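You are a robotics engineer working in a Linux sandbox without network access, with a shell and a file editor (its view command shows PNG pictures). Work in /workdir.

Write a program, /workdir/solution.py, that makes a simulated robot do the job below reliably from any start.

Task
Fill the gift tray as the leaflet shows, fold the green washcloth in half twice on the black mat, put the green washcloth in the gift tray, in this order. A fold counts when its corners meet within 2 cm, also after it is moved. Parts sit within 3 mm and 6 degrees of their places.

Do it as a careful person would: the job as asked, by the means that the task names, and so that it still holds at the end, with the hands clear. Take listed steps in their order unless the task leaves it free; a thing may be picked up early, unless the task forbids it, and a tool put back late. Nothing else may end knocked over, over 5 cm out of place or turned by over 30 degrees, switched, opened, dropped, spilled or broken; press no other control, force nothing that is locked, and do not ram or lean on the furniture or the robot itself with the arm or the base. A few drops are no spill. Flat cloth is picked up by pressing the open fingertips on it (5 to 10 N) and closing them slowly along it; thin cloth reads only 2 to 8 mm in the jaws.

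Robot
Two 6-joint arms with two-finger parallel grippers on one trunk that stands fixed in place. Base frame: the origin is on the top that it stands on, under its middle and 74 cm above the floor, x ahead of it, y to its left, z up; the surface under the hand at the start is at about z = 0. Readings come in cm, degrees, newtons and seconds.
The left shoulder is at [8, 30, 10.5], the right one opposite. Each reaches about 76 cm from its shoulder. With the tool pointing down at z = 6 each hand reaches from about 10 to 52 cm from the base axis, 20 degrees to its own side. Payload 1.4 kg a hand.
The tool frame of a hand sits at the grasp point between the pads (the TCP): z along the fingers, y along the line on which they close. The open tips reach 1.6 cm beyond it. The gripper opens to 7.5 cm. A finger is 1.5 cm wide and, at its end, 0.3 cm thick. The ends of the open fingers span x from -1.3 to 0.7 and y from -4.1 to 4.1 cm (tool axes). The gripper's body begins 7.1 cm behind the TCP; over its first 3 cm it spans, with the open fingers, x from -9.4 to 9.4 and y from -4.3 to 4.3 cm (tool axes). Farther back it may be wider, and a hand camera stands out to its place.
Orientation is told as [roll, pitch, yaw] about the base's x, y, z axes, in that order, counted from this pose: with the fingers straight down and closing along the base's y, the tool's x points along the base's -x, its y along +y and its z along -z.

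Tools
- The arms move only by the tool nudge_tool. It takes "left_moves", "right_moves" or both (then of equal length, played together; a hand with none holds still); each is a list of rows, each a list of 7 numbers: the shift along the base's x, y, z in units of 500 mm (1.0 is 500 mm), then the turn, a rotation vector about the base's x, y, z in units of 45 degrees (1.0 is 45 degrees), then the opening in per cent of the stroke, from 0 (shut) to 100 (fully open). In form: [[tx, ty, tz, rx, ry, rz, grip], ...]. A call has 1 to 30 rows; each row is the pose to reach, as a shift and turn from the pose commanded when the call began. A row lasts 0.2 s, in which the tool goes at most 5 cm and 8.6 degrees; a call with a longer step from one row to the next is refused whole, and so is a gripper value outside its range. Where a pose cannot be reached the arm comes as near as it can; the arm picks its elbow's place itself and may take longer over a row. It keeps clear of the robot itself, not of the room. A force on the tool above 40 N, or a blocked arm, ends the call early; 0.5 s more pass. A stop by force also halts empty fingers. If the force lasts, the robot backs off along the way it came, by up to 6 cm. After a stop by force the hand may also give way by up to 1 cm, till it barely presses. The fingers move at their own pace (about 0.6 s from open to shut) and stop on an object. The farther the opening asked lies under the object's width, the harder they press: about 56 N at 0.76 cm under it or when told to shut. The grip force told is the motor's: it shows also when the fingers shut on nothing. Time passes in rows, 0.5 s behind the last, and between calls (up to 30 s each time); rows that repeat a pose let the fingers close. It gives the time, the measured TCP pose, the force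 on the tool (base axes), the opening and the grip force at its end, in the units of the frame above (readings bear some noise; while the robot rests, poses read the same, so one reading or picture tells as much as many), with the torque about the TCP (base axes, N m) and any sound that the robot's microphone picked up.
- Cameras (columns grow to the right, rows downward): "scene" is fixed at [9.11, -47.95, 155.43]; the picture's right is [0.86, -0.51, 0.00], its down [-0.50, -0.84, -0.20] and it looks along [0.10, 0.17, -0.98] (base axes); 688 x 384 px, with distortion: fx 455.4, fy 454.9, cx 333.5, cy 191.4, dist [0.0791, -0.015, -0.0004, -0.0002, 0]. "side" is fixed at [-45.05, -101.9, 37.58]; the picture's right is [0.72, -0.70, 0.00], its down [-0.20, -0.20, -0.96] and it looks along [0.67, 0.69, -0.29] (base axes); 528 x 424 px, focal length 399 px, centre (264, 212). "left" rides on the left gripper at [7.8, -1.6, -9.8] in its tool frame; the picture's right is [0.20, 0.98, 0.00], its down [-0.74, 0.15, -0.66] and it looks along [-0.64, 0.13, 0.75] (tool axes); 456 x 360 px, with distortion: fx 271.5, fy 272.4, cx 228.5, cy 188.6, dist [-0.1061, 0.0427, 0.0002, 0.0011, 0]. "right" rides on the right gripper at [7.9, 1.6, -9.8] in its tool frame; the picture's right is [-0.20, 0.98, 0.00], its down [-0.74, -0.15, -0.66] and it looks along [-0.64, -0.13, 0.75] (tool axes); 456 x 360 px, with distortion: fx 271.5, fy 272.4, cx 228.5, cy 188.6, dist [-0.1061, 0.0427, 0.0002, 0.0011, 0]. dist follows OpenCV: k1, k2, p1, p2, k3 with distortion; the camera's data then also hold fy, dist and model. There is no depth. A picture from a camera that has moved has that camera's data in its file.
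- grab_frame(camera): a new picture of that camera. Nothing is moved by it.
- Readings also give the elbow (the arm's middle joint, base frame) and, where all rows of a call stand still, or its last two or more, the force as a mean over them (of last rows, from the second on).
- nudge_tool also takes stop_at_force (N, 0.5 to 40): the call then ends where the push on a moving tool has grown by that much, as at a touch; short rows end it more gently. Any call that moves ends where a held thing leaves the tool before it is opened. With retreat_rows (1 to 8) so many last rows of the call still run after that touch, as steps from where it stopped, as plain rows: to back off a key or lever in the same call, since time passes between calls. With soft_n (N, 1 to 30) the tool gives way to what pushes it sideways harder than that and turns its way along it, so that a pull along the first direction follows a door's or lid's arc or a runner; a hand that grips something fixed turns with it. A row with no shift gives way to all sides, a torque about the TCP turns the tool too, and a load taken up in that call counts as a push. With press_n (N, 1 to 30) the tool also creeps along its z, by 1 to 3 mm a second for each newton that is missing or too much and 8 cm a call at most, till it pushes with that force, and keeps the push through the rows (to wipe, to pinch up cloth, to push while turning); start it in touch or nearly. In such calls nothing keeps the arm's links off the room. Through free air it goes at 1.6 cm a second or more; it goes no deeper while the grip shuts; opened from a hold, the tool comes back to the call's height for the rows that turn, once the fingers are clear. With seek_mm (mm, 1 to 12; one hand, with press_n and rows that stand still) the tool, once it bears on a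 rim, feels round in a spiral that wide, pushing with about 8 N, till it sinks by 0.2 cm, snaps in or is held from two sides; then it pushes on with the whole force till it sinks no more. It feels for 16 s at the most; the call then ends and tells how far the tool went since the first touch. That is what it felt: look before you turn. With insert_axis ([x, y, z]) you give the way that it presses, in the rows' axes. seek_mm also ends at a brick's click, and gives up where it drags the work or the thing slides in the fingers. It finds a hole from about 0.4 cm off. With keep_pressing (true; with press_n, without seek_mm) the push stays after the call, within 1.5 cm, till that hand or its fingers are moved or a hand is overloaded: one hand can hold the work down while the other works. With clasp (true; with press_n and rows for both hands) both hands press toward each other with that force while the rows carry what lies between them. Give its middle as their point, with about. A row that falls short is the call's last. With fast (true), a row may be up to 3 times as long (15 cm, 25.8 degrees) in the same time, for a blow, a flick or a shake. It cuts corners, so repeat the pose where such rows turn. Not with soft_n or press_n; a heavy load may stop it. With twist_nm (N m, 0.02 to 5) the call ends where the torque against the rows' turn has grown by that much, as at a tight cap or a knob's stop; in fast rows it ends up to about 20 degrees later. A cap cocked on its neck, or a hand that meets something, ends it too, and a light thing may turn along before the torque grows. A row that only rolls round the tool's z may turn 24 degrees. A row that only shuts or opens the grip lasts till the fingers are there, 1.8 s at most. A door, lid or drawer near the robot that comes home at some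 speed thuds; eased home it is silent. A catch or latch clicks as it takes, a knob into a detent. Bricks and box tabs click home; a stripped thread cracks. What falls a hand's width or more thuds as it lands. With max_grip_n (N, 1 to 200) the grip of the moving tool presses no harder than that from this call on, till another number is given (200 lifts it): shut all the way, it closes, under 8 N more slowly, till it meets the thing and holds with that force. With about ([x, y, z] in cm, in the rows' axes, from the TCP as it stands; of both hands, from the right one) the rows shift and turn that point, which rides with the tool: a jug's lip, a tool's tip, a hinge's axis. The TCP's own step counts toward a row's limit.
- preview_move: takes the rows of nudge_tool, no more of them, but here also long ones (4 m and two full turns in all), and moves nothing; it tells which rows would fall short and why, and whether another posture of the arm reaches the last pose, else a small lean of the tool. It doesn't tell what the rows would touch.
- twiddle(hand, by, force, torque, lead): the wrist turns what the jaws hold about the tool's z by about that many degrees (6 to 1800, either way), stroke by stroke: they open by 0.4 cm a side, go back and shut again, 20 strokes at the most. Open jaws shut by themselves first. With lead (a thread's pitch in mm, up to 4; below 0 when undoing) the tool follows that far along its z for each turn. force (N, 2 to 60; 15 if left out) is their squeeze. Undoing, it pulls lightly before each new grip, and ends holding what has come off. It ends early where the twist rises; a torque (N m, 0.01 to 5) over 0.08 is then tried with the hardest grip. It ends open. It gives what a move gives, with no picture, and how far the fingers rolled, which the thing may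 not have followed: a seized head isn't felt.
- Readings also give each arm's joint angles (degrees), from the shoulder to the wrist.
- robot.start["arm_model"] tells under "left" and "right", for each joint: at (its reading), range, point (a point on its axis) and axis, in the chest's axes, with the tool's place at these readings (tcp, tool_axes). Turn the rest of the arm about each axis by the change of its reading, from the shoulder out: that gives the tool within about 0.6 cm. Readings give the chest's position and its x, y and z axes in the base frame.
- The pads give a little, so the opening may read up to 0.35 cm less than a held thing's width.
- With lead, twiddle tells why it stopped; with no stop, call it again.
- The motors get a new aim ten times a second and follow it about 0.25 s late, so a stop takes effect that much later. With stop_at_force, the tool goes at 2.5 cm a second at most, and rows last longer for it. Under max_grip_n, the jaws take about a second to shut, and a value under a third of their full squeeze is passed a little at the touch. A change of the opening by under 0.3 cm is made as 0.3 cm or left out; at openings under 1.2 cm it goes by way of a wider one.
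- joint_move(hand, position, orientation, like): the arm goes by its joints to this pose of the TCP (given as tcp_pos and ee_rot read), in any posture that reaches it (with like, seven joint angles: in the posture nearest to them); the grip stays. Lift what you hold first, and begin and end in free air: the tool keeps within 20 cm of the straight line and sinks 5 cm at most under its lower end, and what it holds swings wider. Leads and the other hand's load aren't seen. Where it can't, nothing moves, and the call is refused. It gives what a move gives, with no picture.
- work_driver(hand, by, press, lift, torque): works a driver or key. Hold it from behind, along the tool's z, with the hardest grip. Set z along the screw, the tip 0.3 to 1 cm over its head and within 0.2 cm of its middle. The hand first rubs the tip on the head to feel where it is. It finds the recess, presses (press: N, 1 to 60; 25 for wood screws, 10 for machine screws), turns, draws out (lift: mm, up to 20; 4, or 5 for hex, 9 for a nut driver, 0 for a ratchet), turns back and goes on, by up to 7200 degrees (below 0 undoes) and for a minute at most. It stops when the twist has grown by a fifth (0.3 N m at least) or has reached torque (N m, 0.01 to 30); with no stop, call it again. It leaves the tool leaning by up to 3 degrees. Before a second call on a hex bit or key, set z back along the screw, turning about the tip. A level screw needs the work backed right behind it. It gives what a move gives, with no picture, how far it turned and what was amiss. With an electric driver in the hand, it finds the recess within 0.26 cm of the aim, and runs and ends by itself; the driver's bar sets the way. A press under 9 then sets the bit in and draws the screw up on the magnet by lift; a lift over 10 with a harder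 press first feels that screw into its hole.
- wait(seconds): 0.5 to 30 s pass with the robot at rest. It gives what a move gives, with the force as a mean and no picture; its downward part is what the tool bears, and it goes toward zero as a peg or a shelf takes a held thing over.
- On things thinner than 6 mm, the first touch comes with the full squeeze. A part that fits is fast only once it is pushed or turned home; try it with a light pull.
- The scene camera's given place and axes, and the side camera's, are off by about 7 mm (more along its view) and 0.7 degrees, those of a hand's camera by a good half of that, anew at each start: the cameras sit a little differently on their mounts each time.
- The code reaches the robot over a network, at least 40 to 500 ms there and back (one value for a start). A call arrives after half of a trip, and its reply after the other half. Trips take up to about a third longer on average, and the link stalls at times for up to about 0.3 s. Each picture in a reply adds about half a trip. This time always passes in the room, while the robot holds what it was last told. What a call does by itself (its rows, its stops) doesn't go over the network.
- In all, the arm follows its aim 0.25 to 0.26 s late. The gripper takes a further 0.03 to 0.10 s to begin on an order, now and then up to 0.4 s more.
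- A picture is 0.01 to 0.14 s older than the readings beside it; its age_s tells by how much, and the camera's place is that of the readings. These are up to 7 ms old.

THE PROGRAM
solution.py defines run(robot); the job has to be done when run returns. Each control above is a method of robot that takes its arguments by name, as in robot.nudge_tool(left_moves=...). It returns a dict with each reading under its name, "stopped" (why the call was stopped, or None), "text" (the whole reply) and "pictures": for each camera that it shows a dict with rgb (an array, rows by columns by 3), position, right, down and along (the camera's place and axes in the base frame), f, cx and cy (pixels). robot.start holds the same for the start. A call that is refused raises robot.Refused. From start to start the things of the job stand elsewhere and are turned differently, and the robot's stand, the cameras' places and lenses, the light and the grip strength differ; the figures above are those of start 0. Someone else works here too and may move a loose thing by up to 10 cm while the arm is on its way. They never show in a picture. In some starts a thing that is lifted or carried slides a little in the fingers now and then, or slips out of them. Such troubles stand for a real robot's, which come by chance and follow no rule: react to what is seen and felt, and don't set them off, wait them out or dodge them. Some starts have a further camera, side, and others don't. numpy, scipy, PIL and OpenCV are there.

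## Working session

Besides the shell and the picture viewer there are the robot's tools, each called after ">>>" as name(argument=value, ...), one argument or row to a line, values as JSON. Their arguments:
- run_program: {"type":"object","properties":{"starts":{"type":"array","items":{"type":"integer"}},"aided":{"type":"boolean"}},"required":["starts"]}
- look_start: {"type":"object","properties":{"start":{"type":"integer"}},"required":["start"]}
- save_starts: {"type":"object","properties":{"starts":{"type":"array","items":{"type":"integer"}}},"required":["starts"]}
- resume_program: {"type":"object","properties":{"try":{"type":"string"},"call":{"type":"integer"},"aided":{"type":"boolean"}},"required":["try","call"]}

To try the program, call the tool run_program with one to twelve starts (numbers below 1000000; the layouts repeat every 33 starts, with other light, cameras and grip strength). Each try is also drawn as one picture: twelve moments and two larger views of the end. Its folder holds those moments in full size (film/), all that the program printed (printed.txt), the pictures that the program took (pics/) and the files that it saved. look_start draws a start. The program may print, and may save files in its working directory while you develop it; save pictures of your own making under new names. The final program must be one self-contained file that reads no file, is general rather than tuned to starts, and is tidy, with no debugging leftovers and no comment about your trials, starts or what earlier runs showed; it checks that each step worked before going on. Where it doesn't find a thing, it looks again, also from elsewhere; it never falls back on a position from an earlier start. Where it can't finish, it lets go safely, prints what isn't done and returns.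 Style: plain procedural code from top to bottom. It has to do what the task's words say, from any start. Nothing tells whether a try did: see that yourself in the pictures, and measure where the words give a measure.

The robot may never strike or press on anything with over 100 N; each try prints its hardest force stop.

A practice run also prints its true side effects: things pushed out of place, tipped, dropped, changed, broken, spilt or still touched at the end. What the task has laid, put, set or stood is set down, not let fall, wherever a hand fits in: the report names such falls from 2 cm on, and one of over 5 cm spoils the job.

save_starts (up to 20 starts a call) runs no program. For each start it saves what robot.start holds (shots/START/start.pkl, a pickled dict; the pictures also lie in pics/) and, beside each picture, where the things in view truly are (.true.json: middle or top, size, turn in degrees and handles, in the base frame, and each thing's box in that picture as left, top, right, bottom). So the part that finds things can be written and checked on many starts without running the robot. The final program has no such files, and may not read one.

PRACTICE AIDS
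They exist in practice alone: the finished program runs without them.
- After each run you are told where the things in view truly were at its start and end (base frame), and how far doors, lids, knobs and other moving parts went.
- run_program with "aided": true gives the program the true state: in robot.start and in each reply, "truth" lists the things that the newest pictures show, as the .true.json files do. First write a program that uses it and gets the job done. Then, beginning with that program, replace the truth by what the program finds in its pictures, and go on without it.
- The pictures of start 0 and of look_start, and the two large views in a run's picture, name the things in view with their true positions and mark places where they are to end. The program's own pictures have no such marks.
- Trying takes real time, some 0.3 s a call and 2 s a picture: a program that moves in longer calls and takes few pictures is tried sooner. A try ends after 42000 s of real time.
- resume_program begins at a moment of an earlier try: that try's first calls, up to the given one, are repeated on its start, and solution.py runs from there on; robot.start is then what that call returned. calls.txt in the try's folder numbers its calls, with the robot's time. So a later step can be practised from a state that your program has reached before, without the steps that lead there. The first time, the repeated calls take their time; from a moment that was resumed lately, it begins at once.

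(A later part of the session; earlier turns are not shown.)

```bash
cd /workdir && cat src/d_find.py src/e_survey.py
```

```text
# ---------------------------------------------------------------- finding things

def paint(view, name):
    """How much each pixel has the colour of this thing, from 0 to 1."""
    middle, spread, palest, deepest, darkest = COLOURS[name]
    hue, saturation, value = np.moveaxis(view.hsv, -1, 0)
    margins = [(spread - abs((hue - middle + 180) % 360 - 180)) / 4, 2.5 * (saturation / palest - 1),
               (deepest - saturation) / 0.06, (value - darkest) / 0.06]
    return np.clip(np.min(margins, 0) + 0.5, 0, 1).astype(np.float32)


def table_grid(step):
    return np.stack(np.meshgrid(np.arange(TABLE_BACK, 80, step), np.arange(-100, 90, step), 0.0,
                                indexing='ij'), -1)[:, :, 0]


def find_patch(views, name, size):
    """Where a rectangle of this colour and size most likely lies: x, y and turn."""
    grid = table_grid(0.5)
    seen = np.max([sample(paint(view, name) * (1 - view.hidden), pixels_of(view, grid + UP * size[2]))
                   for view in views], 0)
    offsets = np.stack(np.meshgrid(*[np.arange(-25, 25.1, 0.5)] * 2, 0.0, indexing='ij'), -1)[:, :, 0]
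    best_score, best = 0.0, None
    for turn in np.radians(np.arange(-20, 21, 4)):
        beyond = (abs(apply(flat_pose([0, 0, -turn]), offsets)) - np.asarray(size) / 2)[..., :2].max(-1)
        inside, around = beyond < 0, (beyond > 0) & (beyond < 3)
        score = cv2.filter2D(seen, -1, inside / inside.sum() - 0.5 * around / around.sum(),
                             borderType=cv2.BORDER_CONSTANT) - 0.1 * abs(turn)
        if score.max() > best_score:
            best_score, best = score.max(), np.r_[grid.reshape(-1, 3)[score.argmax(), :2], turn]
    return best if best_score > 0.3 else None


def box_corners(pose, size):
    signs = np.array([[x, y, z] for x in (-1, 1) for y in (-1, 1) for z in (-1, 1)])
    return apply(pose, signs * np.asarray(size) / 2)


def covered_by(view, points, margin=0):
    mask = np.zeros_like(view.hidden)
    seen = apply(np.linalg.inv(view.pose), points)
    if (seen[:, 2] > 1).any():
        cover(mask, view, np.maximum(seen, [-np.inf, -np.inf, 1]), margin)
    return mask


def silhouette(kind, foot, axis, eye, count, sunk=0.0, whole_rim=False):
    """Points round a part's outline as seen from the eye, with the outline's direction and
    the direction out of it. Feet may be given for many places at once."""
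    radius, height = SIZES[kind]
    along = ((eye - foot) @ axis)[..., None]
    radial = eye - foot - along * axis
    towards = unit(radial + 1e-6)
    sideways = np.cross(axis, towards)
    graze = np.arccos(np.minimum(radius / np.linalg.norm(radial, axis=-1, keepdims=True), 0.999))
    shares = np.linspace(-1, 1, 2 * count + 1)[1::2]
    pieces, wall = [], (height - sunk) * (0.35 if kind == 'glass' else 1.0)
    for level, end, facing in ((sunk, -1, along < 0), (height, 1, along > height)):
        angles = np.where(facing, np.pi + shares * (np.pi - graze), shares * graze)
        pieces.append((angles, np.full(count, level), np.full(count, end)))
    if whole_rim:
        pieces.append((shares * graze, np.full(count, height), np.full(count, 1e-3)))
    for side in (1, -1):
        pieces.append((side * graze + 0 * shares[::2], sunk + wall * (shares[::2] + 1) / 2, 0 * shares[::2]))
    angles, levels, ends = (np.concatenate(column, -1)[..., None] for column in zip(*pieces))
    outward = np.cos(angles) * towards[..., None, :] + np.sin(angles) * sideways[..., None, :]
    radii = radius - ROUNDING * (kind == 'glass') * (ends > 0)
    return (foot[..., None, :] + radii * outward + levels * axis,
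            np.where(ends == 0, axis, np.cross(axis, outward)), outward + ends * axis)


def part_hull(part, spare=0.0):
    radius, height = SIZES[part.kind]
    first = unit(np.cross(part.axis, [0.3, 0.9, 0.1]))
    angles = np.linspace(0, 2 * np.pi, 12, endpoint=False)[:, None]
    ring = (radius * 1.02 + spare) * (np.cos(angles) * first + np.sin(angles) * np.cross(part.axis, first))
    return np.vstack([part.foot + ring + level * part.axis for level in (-spare, height + spare)])


def without(view, parts):
    """The view with these parts counted as hiding what lies behind them."""
    masks = [view.hidden] + [covered_by(view, part_hull(part, 0.1), 2) for part in parts]
    return SimpleNamespace(**{**vars(view), 'hidden': np.max(masks, 0)})


def evidence_of(view, kind):
    """The picture as two layers: this kind's colour, and where that colour says anything."""
    own = paint(view, kind)
    unclear = view.hidden | covered_by(view, box_corners(*obstacles()['tray']), 2) * (paint(view, 'wood') > 0.2)
    if state.leaflet is not None:
        unclear = unclear | covered_by(view, apply(state.leaflet, (CORNER_SIGNS + [1, 0, 0]) * LEAFLET_SIZE / 2))
    others = np.max([paint(view, other) for other in SIZES if other not in (kind, 'cream')], 0)
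    clear = (1 - unclear) * (1 - others * (1 - own))
    return np.dstack([own * clear, clear]).astype(np.float32)


def likeness(view, evidence, kind, feet, axis):
    """How well a part at each of these places explains the picture, and how much of it shows."""
    rim = silhouette(kind, feet, axis, view.pose[:3, 3], 8)[0]
    middle = feet[:, None] + axis * SIZES[kind][1] / 2
    core, inner, close, outer = (sample(evidence, pixels_of(view, middle + scale * (rim - middle))).mean(1)
                                 for scale in (0.4, 0.85, 1.2, 1.5))
    inside, outside = (core + 2 * inner) / 3, (close + outer) / 2
    return inside[:, 0] / (inside[:, 1] + 0.1) - outside[:, 0] / (outside[:, 1] + 0.05), inside[:, 1]


def nearby(foot, reach, count=9):
    steps = np.linspace(-reach, reach, count)
    return foot + np.stack(np.meshgrid(steps, steps, 0.0), -1).reshape(-1, 3)


def blur_of(view, foot):
    """How far off a place on the table may be that is read from this view."""
    offset = view.pose[:3, 3] - foot
    return 0.1 + 0.012 * (offset @ offset) / max(offset[2] - 3, 1)


def standing_parts(view, evidence, kind):
    """The upright parts of this kind that the picture shows on the table."""
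    feet = table_grid(1.0).reshape(-1, 3)
    feet = feet[(np.linalg.norm((feet - state.base['right'])[:, :2], axis=1) < REACH)
                & (to_box(feet, *obstacles()['tray']) > 1.5)]
    feet = feet[sample(evidence, pixels_of(view, feet + UP * SIZES[kind][1] / 2)[:, None])[:, 0, 0] > 0.1]
    scores = likeness(view, evidence, kind, feet, UP)[0] if len(feet) else np.zeros(0)
    found = []
    while scores.max(initial=0) > 0.4:
        close = nearby(feet[scores.argmax()], 1.0)
        fine, shown = likeness(view, evidence, kind, close, UP)
        best = fine > fine.max() - 0.02
        foot = close[best].mean(0)
        blur = blur_of(view, foot) * (0.9 / max(min(shown[best].mean(), fine.max(), 0.9), 0.1)) ** 2
        if fine.max() > 0.65 and shown[best].mean() > 0.55 and blur < 2.5:
            found.append(SimpleNamespace(kind=kind, foot=foot, axis=UP, blur=blur, loose=True))
        scores[np.linalg.norm(feet - foot, axis=1) < 4.5] = 0
    return found


def forget(part):
    state.parts = [other for other in state.parts if other is not part]


def remember(part):
    """Lists the part in place of whatever was thought to be there."""
    state.parts = [other for other in state.parts if np.linalg.norm(other.foot - part.foot) > 3.8
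                   or not other.loose] + [part]


def notice(view):
    """Brings the list of loose parts up to date with this picture."""
    for kind in SIZES:
        evidence = evidence_of(view, kind)
        for part in [part for part in state.parts if part.kind == kind and part.loose]:
            if blur_of(view, part.foot) < 1.5:
                scores, shown = likeness(view, evidence, kind, nearby(part.foot, 2.0), part.axis)
                if scores.max() < 0.3 and np.median(shown) > 0.7:
                    forget(part)
        for new in standing_parts(view, evidence, kind):
            same = [part for part in state.parts if np.linalg.norm(part.foot - new.foot) < 3.8]
            if not same:
                state.parts.append(new)
            elif same[0].kind == kind and same[0].loose and (
                    new.blur < same[0].blur or np.linalg.norm(same[0].foot - new.foot) > 3 * new.blur):
                vars(same[0]).update(vars(new))


def colourful(view):
    """The picture as brightness, redness and yellowness, with shadows played down."""
    red, green, blue = np.moveaxis(view.rgb, -1, 0)
    grey = cv2.GaussianBlur((red + green + blue) / 3, (0, 0), 1) + 20
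    return np.dstack([0.3 * (red + green + blue) / 3, 150 * (red - green) / grey, 150 * (green - blue) / grey])


def fit_part(view, part, ways, sunk=0.0):
    """The part as its outline in this picture shows it, or None if the outline is not there.

    Each of the ways is a shift and a turn about its top by which the part may well be off.
    """
    into_camera = np.linalg.inv(view.pose)
    height = SIZES[part.kind][1]

    def place(values):
        axis = small_pose(values @ ways)[:3, :3] @ part.axis
        return part.foot + height * (part.axis - axis) + values @ ways[:, :3], axis

    def outline_with(tints):
        def outline_for(values):
            rows = silhouette(part.kind, *place(values), view.pose[:3, 3], 30, sunk, part.kind == 'glass')
            return placed(into_camera, np.stack([*rows, np.broadcast_to(tints, rows[0].shape)], 1))
        return outline_for

    image = colourful(view)
    soft = cv2.GaussianBlur(image, (0, 0), 1.2)
    plain, zero = outline_with(BRIGHTER), np.zeros(len(ways))
    draws = np.random.default_rng(0).normal(size=(3000, len(ways)))
    values = zero
    for spread in (1.2, 0.3):
        pixels, across = in_picture(view, plain(values))
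        effect = np.stack([project(view, plain(values + step)[:, 0]) - pixels for step in 0.01 * np.eye(len(ways))], -1)
        tried = pixels + np.moveaxis(effect @ draws.T * spread / 0.01, -1, 0)
        steps = sample(soft, tried + 1.5 * across) - sample(soft, tried - 1.5 * across)
        counts = in_sight(view, tried) & ((steps[..., 1] < 0) | (part.kind != 'glass'))
        scores = (np.minimum(np.linalg.norm(steps, axis=-1) / 15, 1) * counts).sum(1)
        options = values + spread * draws
        values = options[(scores - (options ** 2).sum(1)).argmax()]
    pixels, across = in_picture(view, plain(values))
    tints = unit(sample(soft, pixels + 2.5 * across) - sample(soft, pixels - 2.5 * across))
    fit = fit_outline(view, outline_with(tints), zero, np.eye(len(ways)), (2.5, 2, 2),
                      image=image, start=values)
    if fit.count < 30 or fit.share < 0.6:
        return None
    foot, axis = place(fit.values)
    return SimpleNamespace(**{**vars(part), 'foot': foot, 'axis': axis, 'share': fit.share})


# ---------------------------------------------------------------- looking round

def on_tray(points):
    return apply(flat_pose(known('tray')), points)


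def on_mat(points):
    return apply(flat_pose(known('mat')), points)


def from_mat(points):
    return apply(np.linalg.inv(flat_pose(known('mat'))), points)


def tray_yaw():
    return np.degrees(known('tray')[2])


def look_from(hand, pose):
    """Takes the open hand to this pose, or near it, and returns its picture."""
    travel({hand: eased(hand, [pose])[0]}, OPEN)
    view = look(hand)
    view.registered = register(view)
    return view


def find_tray_and_mat():
    views = [make_view(camera, picture) for camera, picture in state.reading['pictures'].items()]
    for view in views:
        if view.camera in SIDE:
            register_fingers(view)
    views = [view for view in views if view.camera == 'scene']
    for yaw in (45, -30, 0, None):
        places = find_patch(views, 'wood', TRAY_SIZE), find_patch(views, 'cloth', CLOTH_SIZE)
        if all(place is not None for place in places):
            state.estimate[SLOT['tray']], state.estimate[SLOT['mat']] = places
            register(views[0])
            return
        if yaw is None:
            raise GiveUp('the tray or the washcloth is not to be seen')
        travel({hand: tool_pose(state.base[hand] + 22 * arm_plane(np.radians(yaw * side))[0] + 6 * UP,
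                                yaw * side, 15) for hand, side in SIDE.items()})
        views = [look('scene')] + [look(hand) for hand in SIDE] + views[1:]


def read_leaflet(view):
    """Finds the leaflet by its drawing of the tray from above; returns the candles, far to near."""
    sheet = small_pose([0, 0, 0, 0, -LEAFLET_SLOPE, 0])
    ring = np.array([[x, y, 0] for x in (-1, 0, 1) for y in (-1, 0, 1) if x or y])
    marks = np.vstack([RECESSES * [1, 1, 0], ring * [10, 8, 0] + [0, 4, 0], ring * [14.2, 16.2, 0]])
    marks = apply(sheet, DRAWING_CENTRE + DRAWING_SCALE * marks)
    wood, *colours = (cv2.GaussianBlur(paint(view, name), (0, 0), 2) * (1 - view.hidden)
                      for name in ('wood',) + CANDLES)
    places = on_tray(nearby(np.array([35.0, 0, 0]), 25, 141))
    best_score, order = 0.0, None
    for turn in known('tray')[2] + np.radians(np.arange(-10, 11, 5)):
        pixels = pixels_of(view, places[:, None] + apply(flat_pose([0, 0, turn]), marks))
        discs, brown = sample(np.dstack(colours), pixels[:, :4]), sample(wood, pixels[:, 4:])
        for ranks in permutations(range(4)):
            matches = discs[:, range(4), ranks]
            scores = brown[:, :8].mean(1) - brown[:, 8:].mean(1) + matches.mean(1)
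            best = scores.argmax()
            if scores[best] > best_score:
                best_score, sure = scores[best], scores[best] > 1 and np.sort(matches[best])[1] > 0.3
                order, place = [CANDLES[rank] for rank in ranks], np.r_[places[best, :2], turn]
    if order is None or not sure:
        return None
    drawing = sheet @ make_pose(DRAWING_CENTRE, np.eye(3))
    outline = placed(drawing, box_edge(TRAY_SIZE * [DRAWING_SCALE, DRAWING_SCALE, 0], UP, LESS_BROWN))
    fit = fit_outline(view, lambda values: placed(np.linalg.inv(view.pose) @ flat_pose(values), outline),
                      place, np.diag(np.square(PLACE_DOUBT)), (8, 5, 3, 2))
    state.leaflet = flat_pose(fit.values) @ sheet
    return order


def study_tray():
    """Calibrates the right hand over the tray and reads the leaflet behind it."""
    order = None
    for count, (place, yaw, lean) in enumerate([([-4, -3, 13], 35, 5), ([-3, -7, 14], -5, 18), ([0, -3, 12], -45, 8),
                                                ([2, -7, 15], 5, 22), ([-6, -9, 13], -10, 15), ([3, -3, 13], -20, 25)]):
        view = look_from('right', tool_pose(on_tray(place), tray_yaw() + yaw, lean))
        if view.registered:
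            order = order or read_leaflet(view)
        if order and count >= 2:
            return order
    raise GiveUp('the leaflet cannot be read')


def vantage(spot, turn=0.0):
    """A pose from which the right hand's camera sees this spot on the table well."""
    yaw = heading('right', spot)
    distance = np.linalg.norm((spot - state.base['right'])[:2])
    place = state.base['right'] * [1, 1, 0] + np.clip(distance - 4, 19, 53) * arm_plane(np.radians(yaw))[0]
    return tool_pose(place + 13 * UP, yaw + turn, np.interp(distance, [15, 25, 45, 60], [-12, 0, 5, 25]))


def beside_tray(spot, left=-9):
    return spot[0] > TABLE_BACK and -44 < apply(np.linalg.inv(flat_pose(known('tray'))), spot)[1] < left


def ring_spots(first):
    """Spots on rings round the right arm, from this angle on."""
    rings = [radius * arm_plane(np.radians(np.arange(first, 131, min(24, 800 / radius))[::way]))[0]
             for radius, way in ((34, -1), (17, 1), (50, -1), (62, 1))]
    return np.vstack(rings) + state.base['right'] * [1, 1, 0]


def loose_parts(kind):
    return [part for part in state.parts if part.kind == kind and part.loose and part.blur < 1.2]


def search(kinds, near=None):
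    """Looks round till parts of all these kinds have been seen from close by."""
    spots = [spot for spot in ring_spots(-130) if beside_tray(spot)]
    spots += [spot for spot in ring_spots(-121) if beside_tray(spot, 15)]
    if near is not None:
        spots = [near] + sorted(spots, key=lambda spot: np.linalg.norm(spot - near))
    visited = []
    while True:
        missing = [kind for kind in kinds if len(loose_parts(kind)) < kinds.count(kind)]
        hints = [part.foot for part in state.parts if part.kind in missing and part.blur >= 1.2
                 and beside_tray(part.foot, 15) and all(np.linalg.norm(part.foot - spot) > 3 for spot in visited)]
        if not missing or not spots:
            return not missing
        visited.append(hints[0] if hints else spots.pop(0))
        poses = eased('right', [vantage(visited[-1], turn) for turn in (0, 25, -25)])
        free = clearance('right', poses, OPEN) > 1.0
        if free.any():
            notice(look_from('right', poses[free.argmax()]))
```

```bash
cd /workdir && cat src/f_parts.py src/w_run.py src/dev.py src/xlib.py src/x6.py src/x8.py
```

```text
# ---------------------------------------------------------------- glasses and candles

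def moved(part, pose):
    return SimpleNamespace(**{**vars(part), 'foot': apply(pose, part.foot), 'axis': pose[:3, :3] @ part.axis})


def backed_off(poses, distance=4.5):
    return shifted(poses, -distance * poses[..., :3, 2])


def opening_for(part):
    return 2 * SIZES[part.kind][0] + 1.5


def room_at(poses, part, skip=()):
    """The clearance of the hand on its way in to each of these poses; none if out of reach."""
    ways = np.array([backed_off(poses, distance) for distance in (0, 2, 4.5)])
    room = clearance('right', ways.reshape(-1, 4, 4), opening_for(part),
                     (part, *skip) + ('tray',) * in_bay(part)).reshape(3, -1)
    return np.where(reachable('right', ways).all(0), room.min(0), -np.inf)


def best_grasp(part, skip=()):
    """The most upright pose with room to grip the part, and its cost; infinite if there is none."""
    yaws, leans = (grid.ravel() for grid in np.meshgrid(np.arange(-100, 101, 10), np.arange(-11, 54, 4)))
    poses = tool_pose(part.foot + UP * GRIP_HEIGHT[part.kind], heading('right', part.foot) + yaws, leans)
    room = room_at(poses, part, skip)
    costs = np.where(room > 0.5, ((leans - 5) / 12) ** 2 + (yaws / 50) ** 2 + 5 * np.maximum(1.6 - room, 0), np.inf)
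    return poses[costs.argmin()], costs.min()


def in_bay(part):
    return bool(to_box(part.foot, *obstacles()['tray']) < 0.5)


def holds(part):
    return abs(finger_gap('right') - 2 * SIZES[part.kind][0]) < 0.7


def standing_ways(doubt):
    return np.diag([doubt, doubt, 0.3, 0.015, 0.015, 0])[:5]


def close_in(part):
    """Brings the open hand in front of the part; returns its picture, the part and the grasp."""
    for _ in range(4):
        grasp, cost = best_grasp(part)
        if cost == np.inf:
            break
        planned = part.foot
        travel({'right': backed_off(grasp)}, opening_for(part))
        view = look('right')
        register(view)
        seen = fit_part(view, part, standing_ways(0.5 + part.blur))
        notice(view)
        if seen is None:
            forget(part)
            break
        part = seen
        remember(part)
        grasp = shifted(grasp, part.foot - planned)
        log('close_in', part.kind, planned, part.foot - planned, '%.2f' % part.share)
        if np.linalg.norm(part.foot - planned) < 1.8 and room_at(grasp[None], part)[0] > 0.2:
            return view, part, grasp
    return None


def take(part):
    """Grips the part; returns it in the tool's frame, or None if that came to nothing."""
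    found = close_in(part)
    if found is None:
        return None
    view, part, grasp = found
    goal = aim(view, grasp)
    follow({'right': [backed_off(goal, 3.6), backed_off(goal, 3.6), goal]}, step=1.2)
    settle({'right': goal}, 0.25)
    grip(['right'], [0.0] * 3, max_grip_n=30)
    forget(part)
    if not holds(part):
        let_go_of(part)
        return None
    held = moved(part, np.linalg.inv(grasp @ np.linalg.inv(goal) @ hand_pose('right')))
    held.foot[1], held.axis = 0.0, unit(held.axis * [1, 0, 1])
    return see_held(held)[1]


def let_go_of(part):
    grip(['right'], [opening_for(part)] * 2)
    follow({'right': eased('right', [backed_off(hand_pose('right'))])}, step=1.5)


def holding_poses(held, foot, yaws):
    """Poses of the hand, facing these ways, in which the held part is upright on this spot."""
    facing = tool_pose(np.zeros(3), yaws)[..., :3, :3]
    across = np.cross(held.axis, [0, 0, -1])
    upright = Rotation.from_rotvec(unit(across) * np.arccos(np.clip(-held.axis[2], -1, 1))).as_matrix()
    return make_pose(foot - facing @ upright @ held.foot, facing @ upright)


def load_of(held):
    return np.column_stack([part_hull(held), np.zeros(24)])


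def see_held(held):
    """Measures the held part and the tray in one picture; returns the view and the part anew."""
    view = look('right')
    tool = tool_in(view)
    for shift, turn in ((0.2, 0.02), (0.6, 0.1)):
        ways = np.diag([shift, 0.03, shift, 0.01, turn, 0])[:5] @ np.kron(np.eye(2), tool[:3, :3].T)
        seen = fit_part(view, moved(held, tool), ways)
        log('  held', seen and (moved(seen, np.linalg.inv(tool)).foot, moved(seen, np.linalg.inv(tool)).axis * 57.3, round(float(seen.share), 2)))
        if seen is not None:
            held = moved(seen, np.linalg.inv(tool))
            break
    view = without(view, [moved(held, tool)])
    register(view)
    return view, held


def bring(held, spot, hover, yaw):
    """Brings the held part upright over this spot of the tray; returns it and its height there."""
    travel({'right': holding_poses(held, on_tray(spot) + UP * (hover + 1.5), yaw)}, load=load_of(held))
    for count in range(5):
        if not holds(held):
            return None
        view, held = see_held(held)
        over, part = on_tray(spot) + UP * hover, moved(held, tool_in(view))
        miss = part.foot - over
        log('bring', held.kind, 'miss', miss, 'axis', part.axis[:2] * 57.3, 'reg %.2f %d' % (view.fit.share, view.fit.count))
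        if count == 4 or count and np.linalg.norm(miss[:2]) < 0.12 and np.linalg.norm(part.axis[:2]) < 0.04:
            return held, hover + miss[2]
        follow({'right': [aim(view, holding_poses(held, over, yaw))]}, step=1.0)


def lower(depth, **options):
    """Lowers the held part till it bears on something; returns how much of the depth is left."""
    before = hand_pose('right')[2, 3]
    press_down(['right'], 5, int(6 + 3.2 * depth), **options)
    return depth - (before - hand_pose('right')[2, 3])


def set_down(held, spot, sunk, yaw):
    """Stands the held part on this spot of the tray, so far below a rim; returns it as it then shows."""
    for attempt in range(4):
        brought = bring(held, spot, sunk + 0.5, yaw)
        if brought is None:
            return None
        held, depth = brought
        left = lower(depth)
        log('lowered', held.kind, 'depth %.2f left %.2f' % (depth, left))
        if left > 0.6 and attempt:
            left = lower(left, seek_mm=4)
            log('sought', 'left %.2f' % left)
        state.doubt[SLOT['tray'], SLOT['tray']] += np.square([0.15, 0.15, 0.007])
        if left < 0.6 or not sunk:
            break
    else:
        return park(held) and None
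    let_go_of(held)
    part = SimpleNamespace(**{**vars(held), 'foot': on_tray(spot), 'axis': UP, 'blur': 0.0})
    remember(part)
    view = look('right')
    register(view)
    part.foot = on_tray(spot)
    seen = fit_part(view, part, standing_ways(0.2), sunk)
    log('placed', held.kind, seen and (seen.foot - part.foot, seen.axis[:2] * 57.3, round(float(seen.share), 2)))
    return part


def park(held):
    """Stands the held part in the tray's bay, where there is most room for the hand."""
    spots = np.array([BAY_CENTRE + [x, y, 0] for x in (-6, 0, 6) for y in (-3, 4)])
    costs = []
    for spot in spots:
        yaws = heading('right', on_tray(spot)) + np.arange(-40, 41, 10)
        room = np.minimum(room_at(holding_poses(held, on_tray(spot), yaws), held, ('tray',)),
                          min([np.linalg.norm(part.foot - on_tray(spot)) - 5.5 for part in state.parts] + [2]))
        costs += [(np.linalg.norm(spot - BAY_CENTRE) / 20 + abs(yaw - yaws[4]) / 200 - free, tuple(spot), yaw)
                  for yaw, free in zip(yaws, room)]
    cost, spot, yaw = min(costs)
    return set_down(held, np.array(spot), 0.0, yaw)


def next_to_move(kind):
    """The part of this kind that is easiest to take, or else one that is in its way."""
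    parts = loose_parts(kind)
    costs = [best_grasp(part)[1] - 100 * in_bay(part) for part in parts]
    if min(costs) < np.inf:
        return parts[np.argmin(costs)]
    others = sorted((part for part in state.parts if part.loose), key=lambda part: best_grasp(part)[1])
    for count in range(1, len(others)):
        for group in combinations(others, count):
            if best_grasp(group[0])[1] < np.inf and any(best_grasp(part, group)[1] < np.inf for part in parts):
                return group[0]
    raise GiveUp(f'there is no room to take the {kind}')


def seat(kind, recess):
    """Puts a part of this kind into the recess, or into the glass that stands there."""
    spot = RECESSES[recess] * [1, 1, 0] + UP * SEAT_HEIGHT[kind]
    rim = TRAY_SIZE[2] if kind == 'glass' else SEAT_HEIGHT['glass'] + SIZES['glass'][1]
    near = None
    for _ in range(10):
        if not search([kind], near):
            break
        part = next_to_move(kind)
        near, held = part.foot, take(part)
        log('took', part.kind, held is not None)
        if held is None:
            continue
        yaws = tray_yaw() + np.array([0, 10, -10, 20, -20])
        room = room_at(holding_poses(held, on_tray(spot), yaws), held, ('tray',))
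        if held.kind != kind or held.axis[2] > -np.cos(np.radians(19)) or room.max() < 0.1:
            park(held)
            continue
        placed_part = set_down(held, spot, rim - spot[2], yaws[np.minimum(room, 0.4).argmax()])
        if placed_part is not None:
            placed_part.loose = False
            state.seated[recess] = placed_part
            return
    raise GiveUp(f'the {kind} is not in its place')


def fill_tray():
    order = study_tray()
    search(['glass'] * len(RECESSES) + order)
    for kinds in (['glass'] * len(RECESSES), order):
        for recess, kind in enumerate(kinds):
            seat(kind, recess)


# ---------------------------------------------------------------- the job

def run(robot):
    start_up(robot)
    try:
        find_tray_and_mat()
        fill_tray()
    except GiveUp as reason:
        print('not done:', reason)
# ======================= development wrapper (not part of the final program)
import os, pickle, builtins, traceback, time as _time
np.set_printoptions(precision=2, suppress=True, linewidth=220)
_out = open('out.txt', 'w')
def cloth_truth():
    t = true('green washcloth')
    if not t: return ''
    c = np.array(t[0]['own_corners']); d = np.linalg.norm(c[:, None, :2] - c[:, :2], axis=2)
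    return 'TRUE %s f1 %.1f %.1f all %.1f' % (c.tolist(), d[0, 3], d[1, 2], d.max())
def log(*a): builtins.print(*a, file=_out, flush=True)
def print(*a, **k): log('PRINT', *a); builtins.print(*a, **k)
START = int(os.getcwd().split('start')[-1].split('_')[0]) if 'start' in os.getcwd() else 0
LOG = []; TRUTH = {}; TAG = ['']
def true(name): return TRUTH.get(name, [])
def snapshot(): return {k: pickle.loads(pickle.dumps(v)) for k, v in vars(state).items() if k not in ('robot', 'greys', 'reading', 'views')}
class Spy:
    def __init__(s, robot):
        s.robot = robot; s.start = robot.start; s.n = 0; s.last = s.lean(robot.start); s.see(robot.start)
        LOG.append(dict(kind='start', start={k: v for k, v in robot.start.items()}))
    def lean(s, r): return {k: v for k, v in r.items() if k not in ('pictures', 'truth', 'text', 'arm_model')}
    def see(s, r):
        if r.get('truth'):
            for n in {t['name'] for t in r['truth']}: TRUTH[n] = [t for t in r['truth'] if t['name'] == n]
    def __getattr__(s, name):
        if name == 'Refused': return s.robot.Refused
        def call(**k):
            t = _time.time(); r = getattr(s.robot, name)(**k); s.n += 1; s.see(r)
            if name == 'grab_frame':
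                import inspect
                who = '<'.join(f.function for f in inspect.stack(0)[1:5] if f.function not in ('look', 'call'))
                LOG.append(dict(kind='pic', n=s.n, cam=k['camera'], tag=TAG[0], who=who, pic=r['pictures'][k['camera']], truth=r.get('truth'), r=s.last, state=snapshot()))
                log(f"#{s.n} pic {k['camera']} {who}")
            elif name != 'preview_move':
                s.last = s.lean(r); hs = [h for h in SIDE if h + '_moves' in k] or list(SIDE)
                extra = r["text"].split("chest axes")[-1].split("]]", 1)[-1].replace("\n", " ").strip()[:260]
                n = len(k.get(hs[0] + '_moves', []))
                LOG.append(dict(kind='move', n=s.n, args=k, r=s.last, extra=extra))
                log(f"#{s.n} t={r['time_s']} {n}r {_time.time()-t:.0f}s", {a: b for a, b in k.items() if 'moves' not in a} or '', *[f"| {h[0]} {r[h+'_tcp_pos']} {r[h+'_ee_rot']} F{r[h+'_force']} g{r[h+'_finger_gap']}" for h in hs], r['stopped'] or '', extra)
            return r
        return call
def run(robot):
    try: MAIN(Spy(robot))
    except Exception: log(traceback.format_exc()); builtins.print('EXC', traceback.format_exc()[-300:])
    finally: pickle.dump(LOG, open('log.pkl', 'wb'))
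def TRUE_MAT(): return np.array([29.8, 1.5 + 30 * (START % 33 in (13, 19, 24)), 0])
def dev_look(hand): look(hand); return ''
def dev_setup(robot):
    start_up(robot)
    for h in SIDE: register_fingers(make_view(h, robot.start['pictures'][h]))
    global DY
    DY = dy = 30 if START % 33 in (13, 19, 24) else 0
    state.estimate[SLOT['tray']] = [28.8, -32 + dy, 0]; state.estimate[SLOT['mat']] = [29.8, 1.5 + dy, 0]
    u = unit(np.array([17, 0, 26.5])); state.leaflet = make_pose(np.array([55.7, -25 + dy, 13.3]), np.column_stack([np.cross([0, 1, 0], u), [0, 1, 0], u]))
    for t in true('votive glass') + sum([true(c + ' votive candle') for c in ('blue', 'purple', 'cream', 'pink')], []):
        state.parts.append(SimpleNamespace(foot=np.r_[t['centre'][:2], 0], radius=t['size'][0] / 2, height=t['size'][2], wick=0))
    return dy
def mine(P): return apply(flat_pose(known('mat')) @ np.linalg.inv(flat_pose([29.8, 1.5 + DY, 0])), P)
def dev_calibrate():
    for k, (l, r) in enumerate([(((22, 17, 13), -30, 5), ((24, -16, 13), 30, 5)), (((38, 19, 12), -70, 10), ((36, -18, 13), 70, 15)), (((40, 15, 11), 0, 15), ((38, -12, 12), 10, 20))]):
        if DY: l, r = [(((26, 45, 13), 20, 5), ((22, 5, 13), 60, 10)), (((38, 45, 12), -40, 10), ((34, 0, 13), 70, 20)), (((38, 24, 11), 20, 15), ((24, 16, 12), 70, 25))][k]
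        travel({'left': tool_pose(*l), 'right': tool_pose(*r)}, OPEN)
        for h in SIDE: register(look(h), sweep=45 if k == 0 else 0)
def cloth(tag, cams=('scene',)):
    TAG[0] = tag
    for c in cams: look(c)
    t = true('green washcloth')[0]; c = np.array(t['own_corners']); TAG[0] = ''
    d = np.linalg.norm(c[:, None] - c, axis=2)
    log('CLOTH', tag, c.tolist(), 'top', t['top_z'], 'open', t.get('lies_open'), 'f1 %.1f %.1f all %.1f' % (d[0, 3], d[1, 2], d.max()), 'outline', np.array(t['corners'])[:, :2].tolist())
    return mine(c)
def MAIN(robot):
    start_up(robot)
    try:
        find_tray_and_mat()
        if START in FULL: fill_tray()
        else: study_tray()
    except GiveUp as reason: print('not done:', reason)
    except Exception: log(traceback.format_exc())
    try: fold_and_pack()
    except GiveUp as reason: print('not done:', reason)
    rest(SIDE); look('scene')
FULL = []
ORDER = [10, 11, 13, 19, 24, 3, 14, 15, 16, 17, 18, 20]
def own(): return np.array(true('green washcloth')[0]['own_corners'])
def rel(c): return (c[[0, 2, 3]] - c[1])[:, :2].ravel().round(1)
def wipe(hand, point, way, length, force):
    yaw = np.degrees(np.arctan2(way[1], way[0])) + 90
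    travel({hand: eased(hand, [tool_pose(point + (TIP + 2) * UP, yaw, 5)])[0]}, 0.0); view = look(hand); register(view); a = own()
    follow({hand: [aim(view, tool_pose(point + (TIP + .6) * UP, yaw, 5))]}); press_down([hand], force, 6); p = tips_of(hand)
    nudge({hand: rows_for(np.eye(4), make_pose(np.linspace(0, length, 7)[1:, None] * way, np.eye(3)), 0.0)}, press_n=force, insert_axis=DOWN); q = tips_of(hand)
    follow({hand: eased(hand, [shifted(hand_pose(hand), 7 * UP)])}, step=2); look(hand)
    log('WIPE', force, 'z %.1f' % p[2], 'went', (q - p).round(1), 'moved', (own() - a)[:, :2].ravel().round(1))
def MAIN(robot):
    n = ORDER.index(START)
    vars(PINCHES[2]).update([dict(lead=0, depth=4.3), dict(lead=-.1, depth=4.3), dict(lead=0, depth=3.6), dict(lead=0, depth=5.1)][n % 4])
    vars(PINCHES[4]).update([dict(), dict(lead=0), dict(lead=0.05, force=4, depth=5.2, tilt=22)][n % 3])
    log('VARIANT f2', n % 4, 'tr', n % 3)
    start_up(robot)
    try:
        find_tray_and_mat(); fill_tray()
    except GiveUp as reason: print('not done:', reason)
    except Exception: log(traceback.format_exc())
    corners = put_in_tray(second_fold(first_fold(see_cloth(on_mat(CORNER_SIGNS * CLOTH_SIZE / 2 + UP * MAT_SIZE[2]), 1))))
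    ahead, left = axes_of(corners); hand = nearest_hand(corners[1]); work_alone(hand)
    wipe(hand, corners[1] * [1, 1, 0] + 3 * ahead + (4, 7)[n // 2 % 2] * left + 2.8 * UP, -left, 1.5, (2, 5)[n % 2])
    rest(SIDE); look('scene')
```

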